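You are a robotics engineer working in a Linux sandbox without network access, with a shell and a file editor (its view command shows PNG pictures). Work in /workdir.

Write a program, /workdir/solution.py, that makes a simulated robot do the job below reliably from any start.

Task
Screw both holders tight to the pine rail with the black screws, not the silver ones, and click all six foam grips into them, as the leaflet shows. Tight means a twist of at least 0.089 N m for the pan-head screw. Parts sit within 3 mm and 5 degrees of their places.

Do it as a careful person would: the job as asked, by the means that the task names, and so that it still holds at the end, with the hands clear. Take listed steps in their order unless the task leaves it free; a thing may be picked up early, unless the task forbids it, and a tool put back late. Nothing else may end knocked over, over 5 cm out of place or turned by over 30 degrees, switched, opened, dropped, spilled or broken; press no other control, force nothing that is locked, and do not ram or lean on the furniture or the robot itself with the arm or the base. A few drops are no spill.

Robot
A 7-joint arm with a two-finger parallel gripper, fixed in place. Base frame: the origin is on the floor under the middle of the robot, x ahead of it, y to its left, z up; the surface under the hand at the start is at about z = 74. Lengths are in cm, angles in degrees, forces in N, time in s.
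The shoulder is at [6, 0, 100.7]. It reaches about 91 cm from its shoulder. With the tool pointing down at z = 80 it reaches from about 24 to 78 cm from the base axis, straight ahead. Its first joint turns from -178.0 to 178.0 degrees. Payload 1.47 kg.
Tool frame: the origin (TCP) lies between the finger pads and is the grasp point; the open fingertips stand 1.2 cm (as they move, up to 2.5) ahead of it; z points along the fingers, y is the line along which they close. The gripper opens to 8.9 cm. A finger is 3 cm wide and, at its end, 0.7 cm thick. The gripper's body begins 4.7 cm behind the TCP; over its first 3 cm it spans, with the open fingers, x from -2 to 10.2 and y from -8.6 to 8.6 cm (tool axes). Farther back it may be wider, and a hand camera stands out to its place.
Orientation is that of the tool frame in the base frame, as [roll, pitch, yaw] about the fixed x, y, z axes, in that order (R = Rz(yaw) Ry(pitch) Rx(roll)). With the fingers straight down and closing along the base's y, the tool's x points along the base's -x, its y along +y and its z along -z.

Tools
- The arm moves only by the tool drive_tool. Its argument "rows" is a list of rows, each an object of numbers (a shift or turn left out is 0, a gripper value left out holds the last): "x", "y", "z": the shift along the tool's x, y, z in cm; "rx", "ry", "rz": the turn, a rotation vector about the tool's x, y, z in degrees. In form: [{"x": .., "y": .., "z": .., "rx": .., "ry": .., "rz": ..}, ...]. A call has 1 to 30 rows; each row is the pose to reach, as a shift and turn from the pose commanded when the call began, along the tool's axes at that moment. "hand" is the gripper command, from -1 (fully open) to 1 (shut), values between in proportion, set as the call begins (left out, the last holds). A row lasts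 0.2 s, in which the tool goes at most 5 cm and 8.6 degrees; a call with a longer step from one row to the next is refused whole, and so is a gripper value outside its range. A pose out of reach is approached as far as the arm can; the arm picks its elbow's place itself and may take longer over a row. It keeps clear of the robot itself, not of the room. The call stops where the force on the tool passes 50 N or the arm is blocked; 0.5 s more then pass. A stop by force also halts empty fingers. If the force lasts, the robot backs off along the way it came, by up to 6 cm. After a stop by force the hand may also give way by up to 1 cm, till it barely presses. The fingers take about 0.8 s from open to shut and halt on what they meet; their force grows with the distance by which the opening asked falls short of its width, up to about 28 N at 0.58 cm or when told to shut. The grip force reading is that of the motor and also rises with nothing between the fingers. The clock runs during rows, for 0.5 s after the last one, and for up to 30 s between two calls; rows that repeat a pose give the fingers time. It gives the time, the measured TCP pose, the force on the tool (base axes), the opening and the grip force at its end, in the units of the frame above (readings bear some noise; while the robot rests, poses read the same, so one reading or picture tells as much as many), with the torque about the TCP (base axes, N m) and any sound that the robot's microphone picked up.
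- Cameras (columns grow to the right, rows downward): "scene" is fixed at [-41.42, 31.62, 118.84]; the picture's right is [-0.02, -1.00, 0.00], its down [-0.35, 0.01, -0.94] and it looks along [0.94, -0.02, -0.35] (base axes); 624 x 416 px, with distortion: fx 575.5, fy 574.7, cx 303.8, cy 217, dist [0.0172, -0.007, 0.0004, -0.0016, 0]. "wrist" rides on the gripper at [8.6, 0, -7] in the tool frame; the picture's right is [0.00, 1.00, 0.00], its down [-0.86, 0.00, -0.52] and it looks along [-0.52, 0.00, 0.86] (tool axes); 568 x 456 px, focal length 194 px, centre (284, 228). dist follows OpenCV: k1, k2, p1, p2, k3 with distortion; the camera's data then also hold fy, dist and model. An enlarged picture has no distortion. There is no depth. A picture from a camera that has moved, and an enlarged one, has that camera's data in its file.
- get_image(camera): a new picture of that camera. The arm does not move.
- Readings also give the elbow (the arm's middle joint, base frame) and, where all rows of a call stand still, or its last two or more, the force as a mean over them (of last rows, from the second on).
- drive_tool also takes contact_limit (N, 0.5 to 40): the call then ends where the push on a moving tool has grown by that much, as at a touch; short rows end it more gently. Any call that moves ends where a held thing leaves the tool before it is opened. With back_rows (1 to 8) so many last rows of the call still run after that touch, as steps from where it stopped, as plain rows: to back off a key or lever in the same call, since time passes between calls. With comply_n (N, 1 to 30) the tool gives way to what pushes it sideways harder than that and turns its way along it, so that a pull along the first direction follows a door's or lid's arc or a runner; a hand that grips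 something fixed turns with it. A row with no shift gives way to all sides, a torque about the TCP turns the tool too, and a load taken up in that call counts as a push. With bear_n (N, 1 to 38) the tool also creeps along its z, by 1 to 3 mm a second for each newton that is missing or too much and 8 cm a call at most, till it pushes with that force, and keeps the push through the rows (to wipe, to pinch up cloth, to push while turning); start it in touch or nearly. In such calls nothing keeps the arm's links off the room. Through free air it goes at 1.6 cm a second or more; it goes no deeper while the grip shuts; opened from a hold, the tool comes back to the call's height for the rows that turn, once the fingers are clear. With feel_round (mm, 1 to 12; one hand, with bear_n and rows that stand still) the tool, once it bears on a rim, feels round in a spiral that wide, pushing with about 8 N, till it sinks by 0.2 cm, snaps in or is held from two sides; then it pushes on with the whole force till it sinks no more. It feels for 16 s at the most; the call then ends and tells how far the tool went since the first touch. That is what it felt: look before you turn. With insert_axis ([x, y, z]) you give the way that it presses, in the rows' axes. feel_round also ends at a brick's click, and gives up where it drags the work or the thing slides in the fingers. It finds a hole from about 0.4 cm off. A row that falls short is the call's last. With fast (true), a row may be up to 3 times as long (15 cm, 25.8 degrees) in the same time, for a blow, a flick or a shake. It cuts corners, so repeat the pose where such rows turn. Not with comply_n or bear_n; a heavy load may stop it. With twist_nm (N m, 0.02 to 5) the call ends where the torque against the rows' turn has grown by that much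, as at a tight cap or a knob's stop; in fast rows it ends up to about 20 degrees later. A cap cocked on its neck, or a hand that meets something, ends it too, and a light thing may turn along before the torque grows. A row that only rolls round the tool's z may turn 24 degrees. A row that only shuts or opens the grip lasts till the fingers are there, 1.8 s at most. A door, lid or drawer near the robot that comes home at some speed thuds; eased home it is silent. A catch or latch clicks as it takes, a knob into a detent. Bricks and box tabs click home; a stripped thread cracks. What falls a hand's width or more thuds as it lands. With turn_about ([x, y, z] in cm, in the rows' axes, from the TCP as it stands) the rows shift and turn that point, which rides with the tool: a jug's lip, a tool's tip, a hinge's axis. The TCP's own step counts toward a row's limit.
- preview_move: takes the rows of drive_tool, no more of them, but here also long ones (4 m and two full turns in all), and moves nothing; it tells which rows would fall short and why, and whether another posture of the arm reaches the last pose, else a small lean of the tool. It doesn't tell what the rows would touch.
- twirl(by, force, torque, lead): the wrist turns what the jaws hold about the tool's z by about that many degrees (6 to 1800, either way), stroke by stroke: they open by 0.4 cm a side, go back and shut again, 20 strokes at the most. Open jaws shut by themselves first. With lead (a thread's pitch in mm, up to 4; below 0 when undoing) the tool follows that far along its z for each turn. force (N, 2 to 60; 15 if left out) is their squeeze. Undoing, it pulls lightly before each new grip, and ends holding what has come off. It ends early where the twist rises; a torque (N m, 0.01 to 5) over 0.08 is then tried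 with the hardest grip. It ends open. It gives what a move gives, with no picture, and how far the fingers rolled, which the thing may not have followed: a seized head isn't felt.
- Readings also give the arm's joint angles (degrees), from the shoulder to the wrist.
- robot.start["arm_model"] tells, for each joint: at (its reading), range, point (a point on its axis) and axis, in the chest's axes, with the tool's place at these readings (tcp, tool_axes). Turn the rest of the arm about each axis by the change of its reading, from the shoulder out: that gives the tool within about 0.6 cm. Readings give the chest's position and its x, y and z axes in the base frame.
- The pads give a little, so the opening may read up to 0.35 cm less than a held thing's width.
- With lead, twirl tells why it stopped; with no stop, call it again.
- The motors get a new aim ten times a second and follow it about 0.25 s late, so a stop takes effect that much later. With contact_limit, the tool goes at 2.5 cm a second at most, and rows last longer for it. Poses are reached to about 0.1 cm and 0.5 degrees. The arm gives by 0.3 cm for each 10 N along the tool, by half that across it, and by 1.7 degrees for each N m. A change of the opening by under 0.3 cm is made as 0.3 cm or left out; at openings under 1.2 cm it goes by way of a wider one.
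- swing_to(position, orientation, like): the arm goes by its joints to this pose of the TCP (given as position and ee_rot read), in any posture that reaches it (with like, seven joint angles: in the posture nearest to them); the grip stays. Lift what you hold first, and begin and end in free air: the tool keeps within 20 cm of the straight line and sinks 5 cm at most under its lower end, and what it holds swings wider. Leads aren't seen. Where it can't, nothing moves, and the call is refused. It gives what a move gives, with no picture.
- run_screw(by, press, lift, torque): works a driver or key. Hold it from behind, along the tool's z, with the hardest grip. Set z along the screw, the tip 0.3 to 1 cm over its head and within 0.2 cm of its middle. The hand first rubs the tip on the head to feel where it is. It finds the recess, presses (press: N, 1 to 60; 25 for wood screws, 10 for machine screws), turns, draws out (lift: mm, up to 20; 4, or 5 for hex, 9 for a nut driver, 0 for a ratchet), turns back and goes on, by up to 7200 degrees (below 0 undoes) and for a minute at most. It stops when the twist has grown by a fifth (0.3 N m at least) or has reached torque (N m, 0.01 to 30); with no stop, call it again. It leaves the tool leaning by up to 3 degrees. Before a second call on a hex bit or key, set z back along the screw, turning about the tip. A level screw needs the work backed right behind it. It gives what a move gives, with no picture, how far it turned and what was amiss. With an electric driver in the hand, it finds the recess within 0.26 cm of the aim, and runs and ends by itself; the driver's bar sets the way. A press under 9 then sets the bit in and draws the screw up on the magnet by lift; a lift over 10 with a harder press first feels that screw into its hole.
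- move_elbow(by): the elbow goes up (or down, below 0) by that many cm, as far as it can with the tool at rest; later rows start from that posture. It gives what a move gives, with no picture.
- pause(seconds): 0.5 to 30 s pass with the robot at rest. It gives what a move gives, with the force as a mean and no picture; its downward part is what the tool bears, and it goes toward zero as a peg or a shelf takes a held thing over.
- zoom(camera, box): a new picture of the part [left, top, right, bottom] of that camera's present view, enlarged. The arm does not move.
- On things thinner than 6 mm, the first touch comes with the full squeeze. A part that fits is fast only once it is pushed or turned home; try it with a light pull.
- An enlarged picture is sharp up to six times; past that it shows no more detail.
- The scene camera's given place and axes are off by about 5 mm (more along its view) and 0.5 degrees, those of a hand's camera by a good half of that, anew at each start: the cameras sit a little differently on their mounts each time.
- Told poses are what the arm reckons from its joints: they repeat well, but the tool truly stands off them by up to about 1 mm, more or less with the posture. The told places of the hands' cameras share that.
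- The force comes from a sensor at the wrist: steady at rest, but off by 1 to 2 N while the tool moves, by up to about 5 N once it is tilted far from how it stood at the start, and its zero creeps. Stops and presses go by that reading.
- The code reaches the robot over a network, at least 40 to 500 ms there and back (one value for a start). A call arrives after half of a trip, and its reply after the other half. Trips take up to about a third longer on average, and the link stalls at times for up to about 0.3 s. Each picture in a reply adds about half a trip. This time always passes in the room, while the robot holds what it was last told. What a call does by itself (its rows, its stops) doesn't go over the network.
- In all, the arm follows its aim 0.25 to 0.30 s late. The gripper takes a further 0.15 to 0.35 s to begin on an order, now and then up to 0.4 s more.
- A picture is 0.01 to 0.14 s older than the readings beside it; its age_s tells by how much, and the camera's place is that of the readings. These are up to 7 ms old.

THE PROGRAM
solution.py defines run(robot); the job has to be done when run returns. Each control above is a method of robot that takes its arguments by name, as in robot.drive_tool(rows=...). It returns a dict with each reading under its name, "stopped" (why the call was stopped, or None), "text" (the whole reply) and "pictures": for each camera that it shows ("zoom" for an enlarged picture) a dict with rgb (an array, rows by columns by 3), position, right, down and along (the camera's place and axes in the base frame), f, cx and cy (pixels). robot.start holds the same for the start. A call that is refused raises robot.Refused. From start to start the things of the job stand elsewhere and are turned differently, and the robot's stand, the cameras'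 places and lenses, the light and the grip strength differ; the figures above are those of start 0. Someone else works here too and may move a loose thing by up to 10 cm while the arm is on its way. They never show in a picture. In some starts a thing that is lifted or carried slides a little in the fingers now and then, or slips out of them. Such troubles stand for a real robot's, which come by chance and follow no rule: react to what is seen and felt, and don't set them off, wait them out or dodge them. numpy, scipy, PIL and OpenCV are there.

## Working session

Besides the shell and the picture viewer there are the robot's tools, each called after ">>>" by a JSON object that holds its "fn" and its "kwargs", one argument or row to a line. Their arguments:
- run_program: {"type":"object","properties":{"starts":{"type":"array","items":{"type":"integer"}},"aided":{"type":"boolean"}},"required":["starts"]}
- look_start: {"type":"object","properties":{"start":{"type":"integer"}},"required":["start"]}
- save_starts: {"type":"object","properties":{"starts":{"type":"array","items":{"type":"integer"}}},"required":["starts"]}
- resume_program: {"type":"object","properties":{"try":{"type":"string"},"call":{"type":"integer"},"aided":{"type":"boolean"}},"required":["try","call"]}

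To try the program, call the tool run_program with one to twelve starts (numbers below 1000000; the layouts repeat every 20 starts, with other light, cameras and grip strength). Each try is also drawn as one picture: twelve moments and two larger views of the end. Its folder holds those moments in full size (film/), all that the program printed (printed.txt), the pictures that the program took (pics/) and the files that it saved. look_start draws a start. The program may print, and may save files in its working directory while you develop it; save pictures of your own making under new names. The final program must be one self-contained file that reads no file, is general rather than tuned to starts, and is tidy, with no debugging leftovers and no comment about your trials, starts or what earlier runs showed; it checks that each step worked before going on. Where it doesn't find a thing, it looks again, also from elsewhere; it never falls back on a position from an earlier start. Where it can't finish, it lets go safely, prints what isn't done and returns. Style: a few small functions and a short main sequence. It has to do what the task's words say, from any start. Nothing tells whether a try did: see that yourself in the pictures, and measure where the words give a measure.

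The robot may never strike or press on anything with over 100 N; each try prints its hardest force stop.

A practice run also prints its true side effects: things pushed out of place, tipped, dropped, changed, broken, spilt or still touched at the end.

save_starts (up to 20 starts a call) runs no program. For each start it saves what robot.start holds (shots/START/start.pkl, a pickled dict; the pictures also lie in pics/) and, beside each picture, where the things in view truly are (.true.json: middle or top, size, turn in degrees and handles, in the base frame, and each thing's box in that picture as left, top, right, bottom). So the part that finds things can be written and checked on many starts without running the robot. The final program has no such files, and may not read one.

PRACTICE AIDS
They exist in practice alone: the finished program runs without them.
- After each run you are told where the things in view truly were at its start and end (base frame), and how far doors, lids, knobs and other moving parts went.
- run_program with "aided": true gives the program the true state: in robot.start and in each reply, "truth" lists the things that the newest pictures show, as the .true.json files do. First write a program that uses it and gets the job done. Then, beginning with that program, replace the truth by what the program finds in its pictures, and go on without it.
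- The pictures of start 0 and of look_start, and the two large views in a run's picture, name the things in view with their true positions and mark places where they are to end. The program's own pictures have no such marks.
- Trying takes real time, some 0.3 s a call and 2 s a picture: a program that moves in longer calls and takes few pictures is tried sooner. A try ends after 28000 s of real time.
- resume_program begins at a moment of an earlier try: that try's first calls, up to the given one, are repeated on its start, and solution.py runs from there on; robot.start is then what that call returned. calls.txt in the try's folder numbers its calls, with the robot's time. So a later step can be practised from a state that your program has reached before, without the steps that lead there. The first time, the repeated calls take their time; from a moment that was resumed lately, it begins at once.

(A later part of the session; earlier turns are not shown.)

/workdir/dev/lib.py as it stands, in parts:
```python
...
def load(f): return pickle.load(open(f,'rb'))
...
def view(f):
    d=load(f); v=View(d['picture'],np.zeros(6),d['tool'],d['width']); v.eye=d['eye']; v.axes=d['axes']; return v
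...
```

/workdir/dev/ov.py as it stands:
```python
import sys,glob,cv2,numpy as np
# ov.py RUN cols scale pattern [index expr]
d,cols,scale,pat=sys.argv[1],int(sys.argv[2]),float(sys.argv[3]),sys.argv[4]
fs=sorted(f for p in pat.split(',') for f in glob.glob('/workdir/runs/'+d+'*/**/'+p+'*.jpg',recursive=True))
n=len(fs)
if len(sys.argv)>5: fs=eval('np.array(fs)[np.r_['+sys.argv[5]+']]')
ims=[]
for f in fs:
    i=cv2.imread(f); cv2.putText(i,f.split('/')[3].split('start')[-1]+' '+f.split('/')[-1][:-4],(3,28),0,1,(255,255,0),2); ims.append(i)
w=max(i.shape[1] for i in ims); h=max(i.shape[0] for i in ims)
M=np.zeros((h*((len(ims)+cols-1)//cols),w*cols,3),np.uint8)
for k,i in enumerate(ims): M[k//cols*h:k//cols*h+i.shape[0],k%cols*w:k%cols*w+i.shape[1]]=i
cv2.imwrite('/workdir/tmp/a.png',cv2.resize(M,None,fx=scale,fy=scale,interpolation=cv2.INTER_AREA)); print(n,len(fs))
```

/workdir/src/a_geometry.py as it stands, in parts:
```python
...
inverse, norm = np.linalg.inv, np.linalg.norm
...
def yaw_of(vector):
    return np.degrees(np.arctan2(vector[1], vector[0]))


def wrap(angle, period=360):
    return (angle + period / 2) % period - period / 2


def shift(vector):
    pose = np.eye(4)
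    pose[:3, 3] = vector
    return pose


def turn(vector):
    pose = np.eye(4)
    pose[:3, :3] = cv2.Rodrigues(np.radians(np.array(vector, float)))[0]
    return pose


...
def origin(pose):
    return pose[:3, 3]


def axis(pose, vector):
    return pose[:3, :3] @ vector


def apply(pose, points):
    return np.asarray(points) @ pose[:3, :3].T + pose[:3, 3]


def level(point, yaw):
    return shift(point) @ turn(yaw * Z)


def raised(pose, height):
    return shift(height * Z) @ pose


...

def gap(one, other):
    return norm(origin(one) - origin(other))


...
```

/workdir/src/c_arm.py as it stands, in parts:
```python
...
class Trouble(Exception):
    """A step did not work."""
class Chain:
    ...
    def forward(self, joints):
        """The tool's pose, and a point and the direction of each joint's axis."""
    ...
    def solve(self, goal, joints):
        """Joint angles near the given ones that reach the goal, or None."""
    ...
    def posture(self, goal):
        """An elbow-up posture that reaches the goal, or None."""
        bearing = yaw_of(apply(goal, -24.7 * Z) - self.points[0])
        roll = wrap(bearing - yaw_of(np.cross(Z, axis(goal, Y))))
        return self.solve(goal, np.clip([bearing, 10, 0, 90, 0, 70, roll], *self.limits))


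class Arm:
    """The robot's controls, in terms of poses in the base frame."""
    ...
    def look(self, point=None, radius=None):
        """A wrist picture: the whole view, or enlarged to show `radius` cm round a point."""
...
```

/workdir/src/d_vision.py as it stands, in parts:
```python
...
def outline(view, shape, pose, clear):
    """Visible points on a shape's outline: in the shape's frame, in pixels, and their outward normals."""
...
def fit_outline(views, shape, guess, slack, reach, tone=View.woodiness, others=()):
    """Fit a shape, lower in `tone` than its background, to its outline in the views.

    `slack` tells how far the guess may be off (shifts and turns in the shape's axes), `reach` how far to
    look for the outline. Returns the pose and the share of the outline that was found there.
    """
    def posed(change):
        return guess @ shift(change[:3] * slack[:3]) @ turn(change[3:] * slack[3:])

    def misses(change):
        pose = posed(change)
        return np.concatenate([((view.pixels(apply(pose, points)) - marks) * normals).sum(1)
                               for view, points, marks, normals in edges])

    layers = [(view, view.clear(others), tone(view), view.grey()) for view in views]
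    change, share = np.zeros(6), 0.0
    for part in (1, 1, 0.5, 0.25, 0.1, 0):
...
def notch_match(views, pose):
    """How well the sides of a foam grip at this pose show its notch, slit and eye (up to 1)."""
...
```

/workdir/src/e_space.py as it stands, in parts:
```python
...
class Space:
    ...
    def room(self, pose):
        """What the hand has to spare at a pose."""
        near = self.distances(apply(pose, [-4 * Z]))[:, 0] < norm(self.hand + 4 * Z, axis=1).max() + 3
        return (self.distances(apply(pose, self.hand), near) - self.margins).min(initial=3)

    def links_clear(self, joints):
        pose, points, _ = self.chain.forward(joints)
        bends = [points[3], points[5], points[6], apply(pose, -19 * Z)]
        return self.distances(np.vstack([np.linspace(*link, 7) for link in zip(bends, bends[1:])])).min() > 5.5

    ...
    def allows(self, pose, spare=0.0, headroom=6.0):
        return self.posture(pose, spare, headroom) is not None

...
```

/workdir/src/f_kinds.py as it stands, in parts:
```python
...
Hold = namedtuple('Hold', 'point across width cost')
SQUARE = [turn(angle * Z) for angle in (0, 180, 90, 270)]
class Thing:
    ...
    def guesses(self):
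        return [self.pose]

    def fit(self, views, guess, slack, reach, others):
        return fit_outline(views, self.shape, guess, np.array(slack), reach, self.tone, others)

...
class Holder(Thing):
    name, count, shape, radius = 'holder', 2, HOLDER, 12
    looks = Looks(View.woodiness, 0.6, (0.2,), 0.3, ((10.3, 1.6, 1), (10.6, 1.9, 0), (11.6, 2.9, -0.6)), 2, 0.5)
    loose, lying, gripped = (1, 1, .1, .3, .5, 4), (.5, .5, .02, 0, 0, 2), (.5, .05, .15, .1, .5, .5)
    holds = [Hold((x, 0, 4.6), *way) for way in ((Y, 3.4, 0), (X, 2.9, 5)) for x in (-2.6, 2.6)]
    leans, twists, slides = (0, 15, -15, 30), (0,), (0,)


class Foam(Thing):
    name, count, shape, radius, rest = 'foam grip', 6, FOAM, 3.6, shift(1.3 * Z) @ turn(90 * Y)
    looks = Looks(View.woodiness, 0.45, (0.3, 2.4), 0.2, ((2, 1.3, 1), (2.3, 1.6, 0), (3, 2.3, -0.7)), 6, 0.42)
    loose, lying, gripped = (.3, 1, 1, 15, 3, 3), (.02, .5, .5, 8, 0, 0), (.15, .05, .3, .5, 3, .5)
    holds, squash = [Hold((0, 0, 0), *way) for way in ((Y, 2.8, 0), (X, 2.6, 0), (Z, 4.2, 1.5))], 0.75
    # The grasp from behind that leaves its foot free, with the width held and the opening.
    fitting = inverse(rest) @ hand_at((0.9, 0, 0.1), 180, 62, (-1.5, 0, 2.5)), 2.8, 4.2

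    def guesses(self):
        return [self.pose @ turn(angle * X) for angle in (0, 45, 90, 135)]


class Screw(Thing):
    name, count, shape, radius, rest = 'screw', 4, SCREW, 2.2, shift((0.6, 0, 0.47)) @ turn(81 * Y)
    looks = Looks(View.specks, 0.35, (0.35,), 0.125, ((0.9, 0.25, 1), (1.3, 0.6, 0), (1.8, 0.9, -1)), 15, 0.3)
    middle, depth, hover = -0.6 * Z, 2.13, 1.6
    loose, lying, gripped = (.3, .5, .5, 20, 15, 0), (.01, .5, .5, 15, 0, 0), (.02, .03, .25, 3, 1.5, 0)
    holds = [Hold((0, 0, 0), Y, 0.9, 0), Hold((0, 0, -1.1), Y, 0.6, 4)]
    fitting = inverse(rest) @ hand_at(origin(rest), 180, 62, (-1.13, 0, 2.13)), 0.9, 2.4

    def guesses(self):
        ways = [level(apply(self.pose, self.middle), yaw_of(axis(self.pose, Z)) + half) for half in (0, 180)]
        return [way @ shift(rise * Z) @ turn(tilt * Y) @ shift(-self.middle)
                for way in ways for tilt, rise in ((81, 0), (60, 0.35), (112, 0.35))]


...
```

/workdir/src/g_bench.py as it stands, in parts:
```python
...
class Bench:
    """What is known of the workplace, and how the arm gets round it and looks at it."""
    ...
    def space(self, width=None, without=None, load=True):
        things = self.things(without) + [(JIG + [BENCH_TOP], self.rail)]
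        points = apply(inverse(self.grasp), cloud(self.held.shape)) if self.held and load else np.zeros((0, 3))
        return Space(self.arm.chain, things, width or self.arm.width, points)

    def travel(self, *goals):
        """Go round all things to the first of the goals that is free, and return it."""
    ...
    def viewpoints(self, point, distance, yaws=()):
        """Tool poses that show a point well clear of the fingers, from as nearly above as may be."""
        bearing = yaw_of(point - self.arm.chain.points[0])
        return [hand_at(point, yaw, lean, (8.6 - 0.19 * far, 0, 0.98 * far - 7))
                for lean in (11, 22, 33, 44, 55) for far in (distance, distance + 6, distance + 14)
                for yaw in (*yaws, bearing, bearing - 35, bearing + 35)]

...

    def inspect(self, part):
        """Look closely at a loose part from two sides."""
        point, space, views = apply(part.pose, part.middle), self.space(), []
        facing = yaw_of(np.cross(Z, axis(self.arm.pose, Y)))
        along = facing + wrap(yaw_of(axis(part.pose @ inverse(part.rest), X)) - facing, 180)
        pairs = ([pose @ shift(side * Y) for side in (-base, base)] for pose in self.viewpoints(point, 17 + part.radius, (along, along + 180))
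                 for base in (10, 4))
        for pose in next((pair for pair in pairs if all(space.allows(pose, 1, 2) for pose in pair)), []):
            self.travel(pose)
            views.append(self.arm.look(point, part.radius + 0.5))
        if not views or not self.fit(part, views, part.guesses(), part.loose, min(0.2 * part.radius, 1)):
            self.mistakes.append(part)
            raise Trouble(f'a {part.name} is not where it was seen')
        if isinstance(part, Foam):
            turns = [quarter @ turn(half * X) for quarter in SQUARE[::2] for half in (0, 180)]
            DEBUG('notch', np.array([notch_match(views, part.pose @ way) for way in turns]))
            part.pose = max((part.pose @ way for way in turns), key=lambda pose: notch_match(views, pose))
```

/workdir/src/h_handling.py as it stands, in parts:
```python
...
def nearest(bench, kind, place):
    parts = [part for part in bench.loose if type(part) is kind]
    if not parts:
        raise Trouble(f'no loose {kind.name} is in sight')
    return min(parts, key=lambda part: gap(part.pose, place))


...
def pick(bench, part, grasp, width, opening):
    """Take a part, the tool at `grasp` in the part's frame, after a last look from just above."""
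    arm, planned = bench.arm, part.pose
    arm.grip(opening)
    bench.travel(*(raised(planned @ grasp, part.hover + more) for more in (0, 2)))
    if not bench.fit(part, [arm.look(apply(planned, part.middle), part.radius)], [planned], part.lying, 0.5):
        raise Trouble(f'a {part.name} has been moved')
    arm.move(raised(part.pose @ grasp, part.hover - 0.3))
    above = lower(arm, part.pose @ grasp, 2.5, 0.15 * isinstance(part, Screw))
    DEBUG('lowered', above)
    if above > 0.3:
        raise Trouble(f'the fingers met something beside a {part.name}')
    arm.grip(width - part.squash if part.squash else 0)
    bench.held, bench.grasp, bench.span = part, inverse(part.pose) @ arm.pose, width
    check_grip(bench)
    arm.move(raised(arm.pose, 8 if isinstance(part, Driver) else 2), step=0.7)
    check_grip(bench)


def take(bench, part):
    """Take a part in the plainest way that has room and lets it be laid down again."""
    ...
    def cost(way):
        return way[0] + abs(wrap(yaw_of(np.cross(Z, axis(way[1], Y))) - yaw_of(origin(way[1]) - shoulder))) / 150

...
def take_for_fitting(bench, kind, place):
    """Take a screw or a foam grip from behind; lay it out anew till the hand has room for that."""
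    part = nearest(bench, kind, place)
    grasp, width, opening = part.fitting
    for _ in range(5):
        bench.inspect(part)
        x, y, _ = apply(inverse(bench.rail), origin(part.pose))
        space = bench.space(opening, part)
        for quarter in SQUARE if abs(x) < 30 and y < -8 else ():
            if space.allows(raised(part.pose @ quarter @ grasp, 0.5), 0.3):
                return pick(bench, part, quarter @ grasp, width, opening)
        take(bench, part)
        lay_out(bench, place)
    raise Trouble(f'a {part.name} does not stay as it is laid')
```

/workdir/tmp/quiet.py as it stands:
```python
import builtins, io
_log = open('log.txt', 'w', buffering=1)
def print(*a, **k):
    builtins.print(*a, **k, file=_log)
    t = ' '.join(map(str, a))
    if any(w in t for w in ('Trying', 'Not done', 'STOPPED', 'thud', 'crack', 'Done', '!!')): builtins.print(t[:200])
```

>>> {"fn": "run_program", "kwargs": {
  "starts": [0,2,3,4],
  "aided": true
}}

```text
start 0: the program crashed; ended at 473 s after 398 calls; force stops 0; side effects: none; picture: runs/030_start0/film.png
truly, at the start (base frame, cm): three-slot holder middle [35.6, 22.0, 77.0], turned -33.0 degrees; three-slot holder middle [53.5, 1.1, 77.0], turned -88.0 degrees; foam grip middle [34.1, 44.5, 75.3], turned 52.0 degrees; foam grip middle [30.5, 54.1, 75.3], turned -176.0 degrees; foam grip middle [20.9, 54.9, 75.3], turned 51.0 degrees; foam grip middle [57.0, 49.4, 75.3], turned -62.0 degrees; foam grip middle [48.2, 50.4, 75.3], turned 104.0 degrees; foam grip middle [37.4, 50.3, 75.3], turned 106.0 degrees; pan-head screw middle [72.2, -6.0, 74.3], turned 178.0 degrees; boxed screw middle [23.3, 34.3, 74.7], turned -147.0 degrees; rack top rail middle [59.6, 21.0,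 75.9], turned -45.0 degrees; boxed screw middle [21.4, 32.4, 74.7], turned 85.0 degrees; screw carton middle [20.7, 34.4, 74.8], turned -41.0 degrees; boxed screw middle [20.2, 36.6, 74.7], turned -88.0 degrees; boxed screw middle [18.5, 34.9, 74.7], turned -102.0 degrees
truly, at the end (base frame, cm): three-slot holder middle [51.5, 29.2, 80.5], turned -45.0 degrees; three-slot holder middle [67.7, 12.9, 80.5], turned -45.0 degrees; foam grip middle [34.1, 44.5, 75.3], turned 52.0 degrees; foam grip middle [30.5, 54.1, 75.3], turned -176.0 degrees; foam grip middle [20.9, 54.9, 75.3], turned 51.0 degrees; foam grip middle [57.0, 49.4, 75.3], turned -62.0 degrees; foam grip middle [48.2, 50.4, 75.3], turned 104.0 degrees; foam grip middle [37.4, 50.3, 75.3], turned 106.0 degrees; pan-head screw middle [76.5, -9.3, 74.3], turned -127.0 degrees; pan-head screw middle [72.6, -2.2, 74.3], turned -126.0 degrees; pan-head screw middle [72.2, -6.0, 74.3], turned 178.0 degrees; pan-head screw middle [44.9, 35.7, 78.5], turned 147.0 degrees; screw block middle [72.7, -13.3, 75.1], turned -45.0 degrees; electric cross screwdriver middle [89.0, -6.3, 89.9], turned -16.0 degrees; electric cross screwdriver shaft middle [89.0, -6.2, 79.5], turned to 0.0 degrees (shut 0.0, open 360.0); tool block middle [89.0, -6.2, 77.5], turned -16.0 degrees
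truly, parts that move: way bar (green end pushed in: it drives in; red: o slides from -5 (shut) to 5 (open) mm: 5 at the start, 5 to 5 on the way, 5 at the end; electric cross screwdriver shaft turns from 0 (shut) to 360 (open) degrees: 0 at the start, 0 to 0 on the way, 0 at the end
Trying again: there is no room to take a screw.
Trying again: there is no room to take a screw.
Trying again: there is no room to take a screw.
Trying again: there is no room to take a screw.
Trying again: there is no room to take a screw.
Traceback (most recent call last):
  File "solution.py", line 1089, in run
    attempt(bench, start_screw, bench.rail @ shift(hole))
    ~~~~~~~^^^^^^^^^^^^^^^^^^^^^^^^^^^^^^^^^^^^^^^^^^^^^^
  File "solution.py", line 1077, in attempt
    raise Trouble('too many tries')
<run_path>.Trouble: too many tries

start 2: the program ran to its end; ended at 1500 s after 894 calls; force stops 0; side effects: none; picture: runs/030_start2/film.png
truly, at the start (base frame, cm): three-slot holder middle [19.1, 37.3, 77.0], turned -141.0 degrees; three-slot holder middle [54.2, -6.0, 77.0], turned 148.0 degrees; foam grip middle [36.4, 57.6, 75.3], turned 141.0 degrees; foam grip middle [14.8, 73.1, 75.3], turned -152.0 degrees; foam grip middle [21.0, 55.1, 75.3], turned -117.0 degrees; foam grip middle [28.9, 58.7, 75.3], turned 142.0 degrees; foam grip middle [5.3, 52.5, 75.3], turned 41.0 degrees; foam grip middle [12.4, 61.5, 75.3], turned 0.0 degrees; pan-head screw middle [52.8, 10.9, 74.3], turned -112.0 degrees; rack top rail middle [49.0, 31.6, 75.9], turned -45.0 degrees
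truly, at the end (base frame, cm): three-slot holder middle [40.8, 39.7, 80.5], turned 135.0 degrees; three-slot holder middle [57.1, 23.5, 80.5], turned 135.0 degrees; foam grip middle [37.1, 43.4, 81.2], turned -45.0 degrees; foam grip middle [60.8, 19.8, 81.2], turned -45.0 degrees; foam grip middle [44.5, 36.1, 81.2], turned -44.0 degrees; foam grip middle [40.8, 39.7, 81.2], turned -44.0 degrees; foam grip middle [57.1, 23.5, 81.2], turned -44.0 degrees; foam grip middle [53.4, 27.2, 81.2], turned -45.0 degrees; pan-head screw middle [63.6, 16.9, 77.4], turned -70.0 degrees; pan-head screw middle [47.3, 33.2, 77.4], turned -95.0 degrees; rack top rail middle [48.9, 31.6, 75.9], turned -45.0 degrees; electric cross screwdriver middle [80.7, 11.5, 89.9], turned -25.0 degrees; way bar (green end pushed in: it drives in; red: o middle [80.5, 11.2, 84.8], slid to 0.5 (shut -0.5, open 0.5); electric cross screwdriver shaft middle [80.6, 11.8, 79.5], turned to -8962.3 degrees (shut 0.0, open 360.0); tool block middle [80.6, 11.8, 77.5], turned -25.0 degrees; screw block middle [62.1, -2.7, 75.1], turned -45.0 degrees
truly, parts that move: way bar (green end pushed in: it drives in; red: o slides from -5 (shut) to 5 (open) mm: 5 at the start, 5 to 5 on the way, 5 at the end; electric cross screwdriver shaft turns from 0 (shut) to 360 (open) degrees: 0 at the start, -8962.3 to 0 on the way, -8962.3 at the end
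Trying again: the hand finds no free way.

start 3: the program crashed; ended at 1143 s after 752 calls; force stops 0; side effects: none; picture: runs/030_start3/film.png
truly, at the start (base frame, cm): three-slot holder middle [25.5, 46.1, 77.0], turned -40.0 degrees; three-slot holder middle [40.5, 24.8, 77.0], turned -50.0 degrees; foam grip middle [21.5, 63.9, 75.3], turned -144.0 degrees; foam grip middle [14.2, 68.7, 75.3], turned 173.0 degrees; foam grip middle [45.9, 63.1, 75.3], turned 40.0 degrees; foam grip middle [44.4, 70.5, 75.3], turned -167.0 degrees; foam grip middle [18.2, 42.0, 75.3], turned -41.0 degrees; foam grip middle [25.1, 36.4, 75.3], turned 52.0 degrees; pan-head screw middle [61.1, -3.5, 74.3], turned -72.0 degrees; pan-head screw middle [33.9, 20.3, 74.3], turned -174.0 degrees; boxed screw middle [7.2, 53.6, 74.7], turned 85.0 degrees; boxed screw middle [9.1, 55.5, 74.7], turned -147.0 degrees; screw carton middle [6.6, 55.6, 74.8], turned -41.0 degrees; boxed screw middle [4.4, 56.2, 74.7], turned -102.0 degrees; boxed screw middle [6.0, 57.9, 74.7], turned -88.0 degrees; rack top rail middle [45.5, 42.2, 75.9], turned -45.0 degrees
truly, at the end (base frame, cm): three-slot holder middle [37.3, 50.4, 80.5], turned -45.0 degrees; three-slot holder middle [53.5, 34.0, 80.5], turned -45.0 degrees; foam grip middle [21.5, 63.9, 75.3], turned -144.0 degrees; foam grip middle [14.2, 68.7, 75.3], turned 173.0 degrees; foam grip middle [33.6, 54.0, 81.2], turned 135.0 degrees; foam grip middle [44.4, 70.5, 75.3], turned -167.0 degrees; foam grip middle [18.2, 42.0, 75.3], turned -41.0 degrees; foam grip middle [25.1, 36.4, 75.3], turned 52.0 degrees; pan-head screw middle [30.7, 56.9, 77.4], turned 139.0 degrees; rack top rail middle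 [45.4, 42.2, 75.9], turned -45.0 degrees; screw block middle [58.5, 7.9, 75.1], turned -45.0 degrees; boxed screw middle [7.2, 53.6, 74.7], turned 85.0 degrees; boxed screw middle [9.1, 55.5, 74.7], turned -147.0 degrees; screw carton middle [6.6, 55.6, 74.8], turned -41.0 degrees; boxed screw middle [4.4, 56.2, 74.7], turned -102.0 degrees; boxed screw middle [6.0, 57.9, 74.7], turned -88.0 degrees
truly, parts that move: way bar (green end pushed in: it drives in; red: o slides from -5 (shut) to 5 (open) mm: 5 at the start, 5 to 5 on the way, 5 at the end; electric cross screwdriver shaft turns from 0 (shut) to 360 (open) degrees: 0 at the start, -8975.4 to 0 on the way, -8975.4 at the end
Trying again: a screw has been moved.
Trying again: the hand finds no free way.
Trying again: the hand finds no free way.
Trying again: the hand finds no free way.
Trying again: the hand finds no free way.
Trying again: the hand finds no free way.
Traceback (most recent call last):
  File "solution.py", line 1096, in run
    attempt(bench, fit_foam, bench.rail @ shift((x + slot, 0, SEAT + SLOT_FLOOR + 2.1)))
    ~~~~~~~^^^^^^^^^^^^^^^^^^^^^^^^^^^^^^^^^^^^^^^^^^^^^^^^^^^^^^^^^^^^^^^^^^^^^^^^^^^^^
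  File "solution.py", line 1077, in attempt
    raise Trouble('too many tries')
<run_path>.Trouble: too many tries

start 4: the program ran to its end; ended at 1403 s after 836 calls; force stops 0; side effects: none; picture: runs/030_start4/film.png
truly, at the start (base frame, cm): three-slot holder middle [45.2, 50.8, 77.0], turned -39.0 degrees; three-slot holder middle [56.0, 12.1, 77.0], turned 134.0 degrees; foam grip middle [13.8, 38.1, 75.3], turned 145.0 degrees; foam grip middle [15.1, 56.2, 75.3], turned 1.0 degrees; foam grip middle [21.0, 73.1, 75.3], turned -23.0 degrees; foam grip middle [35.8, 67.3, 75.3], turned 158.0 degrees; foam grip middle [3.4, 67.4, 75.3], turned 122.0 degrees; foam grip middle [16.1, 45.0, 75.3], turned -165.0 degrees; pan-head screw middle [43.9, 14.3, 74.3], turned 154.0 degrees; pan-head screw middle [40.0, 11.6, 74.3], turned -97.0 degrees; rack top rail middle [45.5, 35.1, 75.9], turned -45.0 degrees; electric cross screwdriver middle [78.4, 22.5, 89.9], turned -69.0 degrees; screw block middle [58.5, 0.8, 75.1], turned -45.0 degrees; way bar (green end pushed in: it drives in; red: o middle [77.9, 22.3, 84.8], slid to 0.5 (shut -0.5, open 0.5)
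truly, at the end (base frame, cm): three-slot holder middle [37.2, 43.3, 80.5], turned -45.0 degrees; three-slot holder middle [53.5, 27.0, 80.5], turned 135.0 degrees; foam grip middle [37.2, 43.3, 81.2], turned 134.0 degrees; foam grip middle [49.8, 30.7, 81.2], turned -45.0 degrees; foam grip middle [53.5, 27.0, 81.2], turned -45.0 degrees; foam grip middle [40.9, 39.6, 81.2], turned 135.0 degrees; foam grip middle [57.1, 23.4, 81.2], turned -45.0 degrees; foam grip middle [33.5, 47.0, 81.2], turned 135.0 degrees; pan-head screw middle [43.8, 36.7, 77.4], turned -121.0 degrees; pan-head screw middle [60.1, 20.5, 77.4], turned -65.0 degrees; way bar (green end pushed in: it drives in; red: o middle [78.0, 22.5, 84.9], slid to 0.5 (shut -0.5, open 0.5); electric cross screwdriver middle [78.6, 22.7, 89.9], turned -68.0 degrees; rack top rail middle [45.4, 35.1, 75.9], turned -45.0 degrees; electric cross screwdriver shaft middle [78.4, 22.6, 79.5], turned to -9046.5 degrees (shut 0.0, open 360.0); tool block middle [78.4, 22.5, 77.5], turned -69.0 degrees; screw block middle [58.5, 0.8, 75.1], turned -45.0 degrees
truly, parts that move: way bar (green end pushed in: it drives in; red: o slides from -5 (shut) to 5 (open) mm: 5 at the start, 5 to 5 on the way, 5 at the end; electric cross screwdriver shaft turns from 0 (shut) to 360 (open) degrees: 0 at the start, -9046.5 to 0 on the way, -9046.5 at the end
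Trying again: a holder has been moved.
```

```bash
cd /workdir; grep -h -B4 -A2 -m1 "Trying" runs/030_start0/log.txt | cut -c1-200; echo; grep -h -B5 -A2 -m1 "no free" runs/030_start[23]/log.txt | cut -c1-200; cat > dev/stat.sh <<'E'
for d in /workdir/runs/$1*; do f=$d/log.txt; echo "== ${d##*/} $(grep STAGE $f | tail -1)"
echo " home $(grep ' home' $f | awk '{printf "%s ", $NF}')"
echo " inhand $(grep ' H ' $f | sed 's/.*fit [0-9]* \(.\)\(....\).* H \([0-9.]*\) .*/\1\3/' | tr '\n' ' ')"
echo " tip $(grep '  tip' $f | awk '{printf "%s ", $NF}') head $(grep '  head' $f | awk '{printf "%s ", $NF}') touch $(grep ' touch' $f | awk '{printf "%s ", $2}')"
echo " top $(grep '  top' $f | awk '{printf "%s ", $NF}') pushed $(grep ' pushed' $f | awk '{printf "%d ", $NF}') snaps $(grep -c snap $f) notch $(grep -E 'notch [0-9-]' $f | awk '{printf "%s ", $NF}')"
done
E
bash dev/stat.sh 030
```

```text
  fit 187 screw 1 0.92 [-0.    0.05  0.06] [-0.  0. -0.] err [-0.   -0.01  0.07] tilt 81
  fit 196 screw H 0.99 [-0.01 -0.01  0.02] [1. 1. 0.] err [-0.01 -0.01 -0.01] tilt 0
  home [0. 0. 0.] -0.04
  fit 211 screw 2 0.81 [-0.26  0.02 -1.17] [-174.    2.   27.] err [0.04 0.02 0.14] tilt 81
Trying again: there is no room to take a screw.
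survey 251 leafle 5,17; screwd 40,1; holder ; foam g -44,3 -29,13 -35,-2 -51,-3 -22,18 -36,5; screw 26,-7 29,-10 34,-9;
  fit 257 screw 2 0.85 [-0.22  0.07 -1.31] [-174.    1.   28.] err [0.01 0.03 0.07] tilt 81

  foam err [0.03 0.03 0.07] tilt 0
  notch 0.65
  fit 780 foam g 2 0.86 [-0.04  0.15 -0.11] [-1. -0.  0.] err [0.03 0.05 0.  ] tilt 90
  notch [ 0.    0.   -0.01  0.07]
  fit 784 foam g 1 0.79 [-0.01 -0.7  -0.55] [ 9.  0. -0.] err [0.21 0.57 0.7 ] tilt 90
Trying again: the hand finds no free way.
survey 836 leafle 0,18; screwd 36,8; holder ; foam g -28,-14; screw ;
  fit 844 foam g 2 0.82 [-0.06  0.   -0.08] [-0. -0.  0.] err [0.   0.03 0.03] tilt 90
--
  pushed 3 -0.23 4.79
  foam err [0.04 0.03 0.14] tilt 0
  notch 0.43
  fit 537 foam g 2 0.5 [-0.09 -0.08  0.06] [-1.  0.  1.] err [ 0.08 -0.09  0.13] tilt 90
  notch [ 0.66  0.05 -0.13  0.11]
Trying again: the hand finds no free way.
survey 580 leafle 11,15; screwd 34,7; holder ; foam g -41,-3 -19,-19 -10,-18 -32,-1 -21,19; screw ;
  fit 589 foam g 2 0.69 [-0.08 -0.07  0.05] [-1.  0.  1.] err [ 0.09 -0.08  0.12] tilt 90
== 030_start0 STAGE call 150 time 180.5 cpu 5
 home 0.25 0.22 0.24 -0.02 -0.07 -0.04 
 inhand h0.96 h0.87 s0.99 
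 tip  head  touch 
 top  pushed  snaps 0 notch 
== 030_start2 STAGE call 894 time 1500.2 cpu 19
 home -0.12 0.26 0.27 0.22 0.28 -0.03 0.05 0.29 0.08 -0.01 -0.2 -0.21 -0.21 -0.13 -0.21 0.29 
 inhand h0.86 h0.92 s0.99 s0.65 s0.6 s0.89 s0.79 s0.69 s0.8 s0.8 
 tip 0.65 0.76 0.7 0.66  head 0.55 0.48 0.37 0.4 0.51 0.45 0.43 0.4  touch 0.04 0.04 0.02 -0.0 
 top 0.0 -0.01 -0.01 0.09 0.03 0.05  pushed 8 8 7 6 7 7  snaps 6 notch 0.58 0.64 0.71 0.7 0.65 0.64 
== 030_start3 STAGE call 473 time 774.4 cpu 13
 home 0.01 -0.01 0.14 0.15 0.16 0.04 -0.04 
 inhand h0.94 h0.92 s0.99 s0.67 s0.84 s0.94 s0.75 s0.51 s0.79 s0.83 
 tip 0.6 0.6 0.65 0.65  head 0.59 0.5 0.41 0.4 0.57 0.52 0.45 0.45  touch 0.07 -0.1 -0.0 -0.05 
 top 0.05  pushed 4  snaps 1 notch 0.43 
== 030_start4 STAGE call 836 time 1403.3 cpu 18
 home 0.02 0.17 0.2 -0.11 0.01 0.6 0.06 0.04 0.03 -0.2 0.82 1.24 -0.18 0.38 1.26 0.29 0.09 1.09 0.49 
 inhand h0.88 h0.91 s1.0 s0.74 s0.85 s0.99 s0.53 s0.46 s0.55 s0.54 
 tip 0.72 0.78 0.72 0.75  head 0.51 0.5 0.35 0.36 0.5 0.52 0.38 0.32  touch 0.13 0.36 0.31 0.23 
 top 0.07 0.02 0.02 0.05 0.05 -0.06  pushed 6 5 6 6 6 5  snaps 6 notch 0.52 0.55 0.49 0.36 0.31 0.44 
```

```bash
cd /workdir && python dev/ov.py 030_start0 3 0.6 fit0211 && cp tmp/a.png tmp/b.png && python dev/ov.py 030_start2 3 0.6 fit078 && python -c "
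import cv2,numpy as np
cv2.imwrite('tmp/a.png',np.vstack([cv2.imread('tmp/a.png'),cv2.imread('tmp/b.png')]))"; grep -B12 -m1 "fit 780" runs/030_start2/log.txt | cut -c1-150; grep -E "holder|home" runs/030_start[02]/log.txt | cut -d: -f2 | head -24 | cut -c1-120
```

```text
2 2
3 3
  fit 718 foam g 2 0.65 [ 0.    0.18 -0.  ] [-2. -0. -1.] err [ 0.    0.02 -0.03] tilt 90
  notch [0.04 0.72 0.03 0.03]
  fit 722 foam g 1 0.85 [-0.    0.04  0.05] [-0.  0. -0.] err [ 0.03 -0.03 -0.03] tilt 90
  fit 743 foam g 2 0.76 [-0.05  0.1  -0.01] [ 0. -0. -0.] err [0.03 0.07 0.04] tilt 90
  notch [ 0.53  0.06 -0.08  0.12]
  fit 747 foam g 1 0.96 [0.01 0.02 0.  ] [-0.  0. -0.] err [0.02 0.05 0.02] tilt 90
  home [0. 0. 0.] -0.21
  top 0.03
    770 heard: snap
  pushed 3 -0.17 7.85
  foam err [0.03 0.03 0.07] tilt 0
  notch 0.65
  fit 780 foam g 2 0.86 [-0.04  0.15 -0.11] [-1. -0.  0.] err [0.03 0.05 0.  ] tilt 90
survey 86 leafle 5,17; screwd 40,1; holder -18,-16 10,-18; foam g -44,3 -29,13 -35,-2 -51,-3 -36,5 -22,18; screw 26,-7 2
  fit 94 holder 2 0.93 [0.21 0.1  0.02] [-0.  0. -0.] err [-0.09  0.05  0.04] tilt 0
  fit 98 holder 1 0.93 [ 0.03  0.05 -0.  ] [-0. -0.  0.] err [-0.08  0.1   0.03] tilt 0
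  fit 107 holder H 0.96 [ 0.04  0.01 -0.03] [-0.  0. -0.] err [-0.09  0.07 -0.  ] tilt 0
  home [0. 0. 0.] 0.25
  home [0.1 0.  0. ] 0.22
  home [-0.1  0.   0. ] 0.24
  home [0.05 0.09 0.  ] -0.02
  fit 132 holder 2 0.8 [-0.2  -0.07 -0.07] [ 0. -0. -1.] err [-0.03 -0.   -0.06] tilt 0
  fit 136 holder 1 0.97 [-0.02  0.09  0.01] [0. 0. 0.] err [ 0.02  0.08 -0.05] tilt 0
  fit 145 holder H 0.87 [ 0.    0.01 -0.09] [-0.  0.  0.] err [-0.1   0.07 -0.14] tilt 1
  home [0. 0. 0.] -0.07
  home [0. 0. 0.] -0.04
survey 251 leafle 5,17; screwd 40,1; holder ; foam g -44,3 -29,13 -35,-2 -51,-3 -22,18 -36,5; screw 26,-7 29,-10 34,-9;
survey 297 leafle 5,18; screwd 40,1; holder ; foam g -44,3 -29,13 -35,-2 -51,-3 -36,5 -22,18; screw 26,-7 34,-9 29,-10;
survey 343 leafle 5,18; screwd 40,1; holder ; foam g -44,3 -29,13 -35,-2 -51,-3 -36,5 -22,18; screw 26,-7 34,-9 29,-10;
survey 392 leafle 5,18; screwd 40,1; holder ; foam g -44,3 -29,13 -35,-2 -51,-3 -36,5 -22,18; screw 26,-7 29,-10 34,-9;
survey 90 leafle 0,18; screwd 36,8; holder -25,-17 30,-23; foam g -53,5 -47,-5 -36,-3 -33,5 -45,-16 -27,10; screw 18,-12
  fit 100 holder 2 0.69 [-0.33  0.05 -0.04] [-0. -0. -0.] err [-0.03  0.09 -0.07] tilt 0
  fit 104 holder 1 0.77 [-0.07 -0.02  0.  ] [-0. -0.  0.] err [-0.02  0.02 -0.07] tilt 0
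  fit 113 holder H 0.86 [-0.02 -0.03 -0.17] [ 0. -1.  0.] err [-0.02  0.03 -0.26] tilt 1
  home [0. 0. 0.] -0.12
  fit 128 holder 2 0.96 [-0.13  0.15  0.03] [ 0. -0. -1.] err [-0.02  0.07  0.  ] tilt 0
  fit 132 holder 1 0.97 [-0.03 -0.04 -0.01] [ 0. -0.  0.] err [-0.04  0.03 -0.01] tilt 0
```

View /workdir/tmp/a.png

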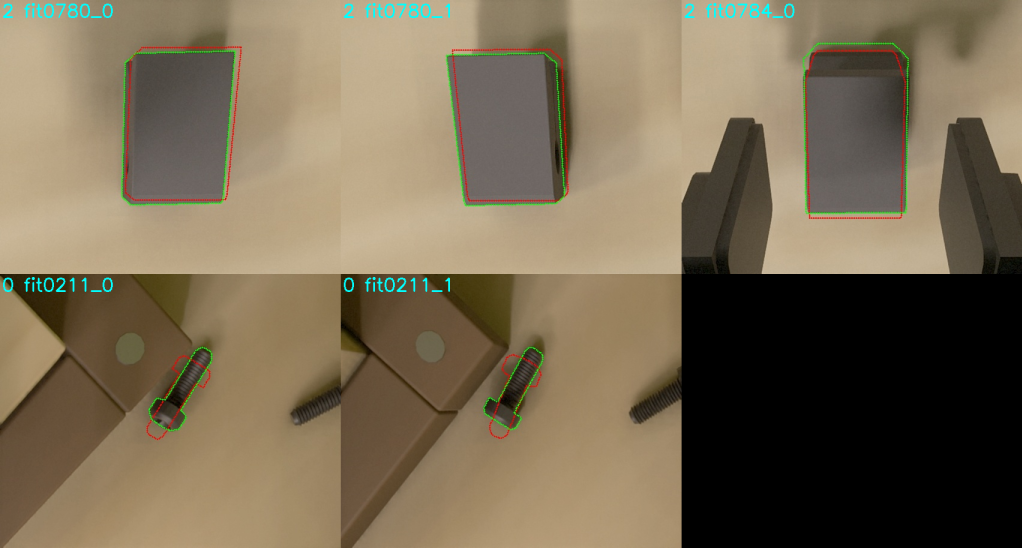

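```bash
cd /workdir && cat >> dev/lib.py <<'E'
import types
def DEBUG(*a): pass
def bench_of(file, start, viewfile=None):
    s = load(file); s = s[3] if isinstance(s, tuple) else s
    st = dict(load(f'/workdir/shots/{start % 20}/start.pkl')); st.update(s['st'])
    b = Bench(Arm(types.SimpleNamespace(start=st))); b.arm.mount = s['mount']; vars(b).update(s['d'])
    for k in ('loose', 'fitted', 'mistakes'):
        for n, v in s[k]:
            p = globals()[n](v['pose']); vars(p).update(v); getattr(b, k).append(p)
    b.held = None if s['held'] is None else b.loose[s['held']]
    if viewfile:
        v = view(viewfile); b.arm.pose, b.arm.width = v.tool, v.width; b.arm.joints = b.arm.chain.posture(v.tool)
    return b
E
cat > tmp/t.py <<'E'
exec(open('/workdir/dev/lib.py').read())
d='/workdir/runs/030_start3/'
b=bench_of(d+'pose0537.pkl',3,d+'fit0537_1.pkl'); _,g,p,_=load(d+'pose0537.pkl')
part=nearest(b,Foam,p); part.pose=p; a=b.arm
print(origin(inverse(b.rail)@p), yaw_of(axis(inverse(b.rail)@p,Z)), apply(inverse(b.rail),a.chain.points[0]))
sp=b.space(4.2,part)
for q in SQUARE:
    P=p@q@part.fitting[0]
    if sp.allows(raised(P,.5),.3):
        sp=b.space(4.2); goal=raised(P,3.5); j=sp.posture(goal); print(j,a.joints)
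        for k in np.linspace(0,1,8):
            J=a.joints+(j-a.joints)*k; T=a.chain.forward(J)[0]; pt=origin(a.pose)*(1-k)+origin(raised(goal,8))*k
            T=shift(pt-origin(T))@T; s=a.chain.solve(T,J); print(sp.room(T),s, s is not None and sp.links_clear(s))
pick=lambda b,part,g,w,o: print('pick',b.space(o).posture(raised(part.pose@g,3.5)), b.space(o).room(raised(part.pose@g,3.5)),b.space(o).room(raised(part.pose@g,5.5)),axis(inverse(b.rail)@part.pose@g,X))
take(b,part)
E
python tmp/t.py
```

```text
[-10.17 -18.57   1.39] -83.18822778468383 [  2.08 -57.69  26.65]
[-47.71 -60.19 132.69 170.28  14.57 -74.16  56.46] [ 47.17 -26.74  -0.07 162.32   1.28  33.46  -4.91]
3.0 [ 47.17 -26.74  -0.07 162.32   1.28  33.46  -4.91] True
3.0 None False
3.0 None False
3.0 None False
3.0 None False
3.0 None False
3.0 None False
3.0 None False
pick [ 62.23   5.43   0.01 141.    -0.01  33.57  10.57] 1.1463544648138566 3.0 [-0.12  0.99 -0.  ]
```

```bash
cd /workdir && cat > dev/ed.py <<'E'
def sub(f, *pairs):
    f = '/workdir/' + f; s = open(f).read()
    for a, b in zip(pairs[::2], pairs[1::2]):
        assert a in s, (f, a)
        s = s.replace(a, b)
    open(f, 'w').write(s)
def cut(f, start, end, new):
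    f = '/workdir/' + f; s = open(f).read(); a = s.index(start); b = s.index(end, a + 1) if end else len(s)
    open(f, 'w').write(s[:a] + new + s[b:])
E
python - <<'E'
exec(open('dev/ed.py').read())
sub('src/d_vision.py','''    `slack` tells how far the guess may be off (shifts and turns in the shape's axes), `reach` how far to
    look for the outline. Returns the pose and the share of the outline that was found there.
    """
    def posed(change):
        return guess @ shift(change[:3] * slack[:3]) @ turn(change[3:] * slack[3:])
''','''    `slack` tells how far the guess may be off (shifts and turns; z is up, y the way the fingers close), `reach`
    how far to look for the outline. Returns the pose and the share of the outline that was found there.
    """
    frame = level(origin(guess), facing(views[0].tool))

    def posed(change):
        return frame @ shift(change[:3] * slack[:3]) @ turn(change[3:] * slack[3:]) @ inverse(frame) @ guess
''')
sub('src/a_geometry.py','def gap(','''def facing(tool):
    return yaw_of(np.cross(Z, axis(tool, Y)))


def gap(''')
sub('src/c_arm.py','''        roll = wrap(bearing - yaw_of(np.cross(Z, axis(goal, Y))))
        return self.solve(goal, np.clip([bearing, 10, 0, 90, 0, 70, roll], *self.limits))
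''','''        joints = self.solve(goal, np.clip([bearing, 10, 0, 90, 0, 70, wrap(bearing - facing(goal))], *self.limits))
        return joints if joints is not None and abs(joints[2]) < 45 and joints[5] > 0 else None
''')
sub('src/f_kinds.py','(1, 1, .1, .3, .5, 4), (.5, .5, .02, 0, 0, 2), (.5, .05, .15, .1, .5, .5)','(1, 1, .01, .1, .1, 4), (.5, .5, 0, 0, 0, 2), (.5, .01, .02, .1, .3, .3)',
 '(.3, 1, 1, 15, 3, 3), (.02, .5, .5, 8, 0, 0), (.15, .05, .3, .5, 3, .5)','(1, 1, .1, 3, 3, 15), (.5, .5, .02, 0, 0, 8), (.15, .05, .3, .5, 3, .5)',
 '(.3, .5, .5, 20, 15, 0), (.01, .5, .5, 15, 0, 0), (.02, .03, .25, 3, 1.5, 0)','(.5, .5, .3, 15, 15, 20), (.5, .5, .01, 0, 0, 15), (.02, .03, .25, 3, 1.5, 0)',
 'Hold((0, 0, -1.1), Y, 0.6, 4)]','Hold((0, 0, -1.1), Y, 0.6, 4), Hold((0, 0, -0.8), Z, 2, 3)]')
sub('src/h_handling.py','yaw_of(np.cross(Z, axis(way[1], Y)))','facing(way[1])',
 '''    bench.held, bench.grasp, bench.span = part, inverse(part.pose) @ arm.pose, width
''','''    off = origin(inverse(part.pose @ grasp) @ arm.pose) * (1, 0, 1)
    bench.held, bench.grasp, bench.span = part, grasp @ shift(off), width
''','''        bench.inspect(part)
        x, y, _ = apply''','''        known = part.orient(bench.inspect(part))
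        x, y, _ = apply''','if abs(x) < 30 and y < -8 else','if known and abs(x) < 30 and y < -8 else')
cut('src/g_bench.py','    def inspect',None,'''    def inspect(self, part):
        """Look closely at a loose part from two sides, and return the views."""
        point, space, views, yaw = apply(part.pose, part.middle), self.space(), [], facing(self.arm.pose)
        yaw += wrap(yaw_of(axis(part.pose @ inverse(part.rest), X)) - yaw, 180)
        poses = self.viewpoints(point, 17 + part.radius, (yaw, yaw + 180))
        pairs = ([pose @ shift(side * Y) for side in (-base, base)] for base in (10, 4) for pose in poses)
        for pose in next((pair for pair in pairs if all(space.allows(pose, 1, 2) for pose in pair)), []):
            self.travel(pose)
            views.append(self.arm.look(point, part.radius + 0.5))
        if not views or not self.fit(part, views, part.guesses(), part.loose, min(0.2 * part.radius, 1)):
            self.mistakes.append(part)
            raise Trouble(f'a {part.name} is not where it was seen')
        return views


''')
sub('src/f_kinds.py','''    def fit(self, views, guess, slack, reach, others):
        return fit_outline(views, self.shape''','''    def orient(self, views):
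        """Settle what the outline leaves open; False if the views do not tell."""
        return True

    def fit(self, views, guess, slack, reach, others):
        return fit_outline(views, self.shape''','''for angle in (0, 45, 90, 135)]
''','''for angle in (0, 45, 90, 135)]

    def orient(self, views):
        poses = [self.pose @ quarter @ turn(half * X) for quarter in SQUARE[::2] for half in (0, 180)]
        DEBUG('notch', np.array([notch_match(views, pose) for pose in poses]))
        self.pose = max(poses, key=lambda pose: notch_match(views, pose))
        return notch_match(views, self.pose) > 0.25
''')
E
cat src/*.py dev/dbg.py tmp/quiet.py > solution.py
```

```text
(no output)
```

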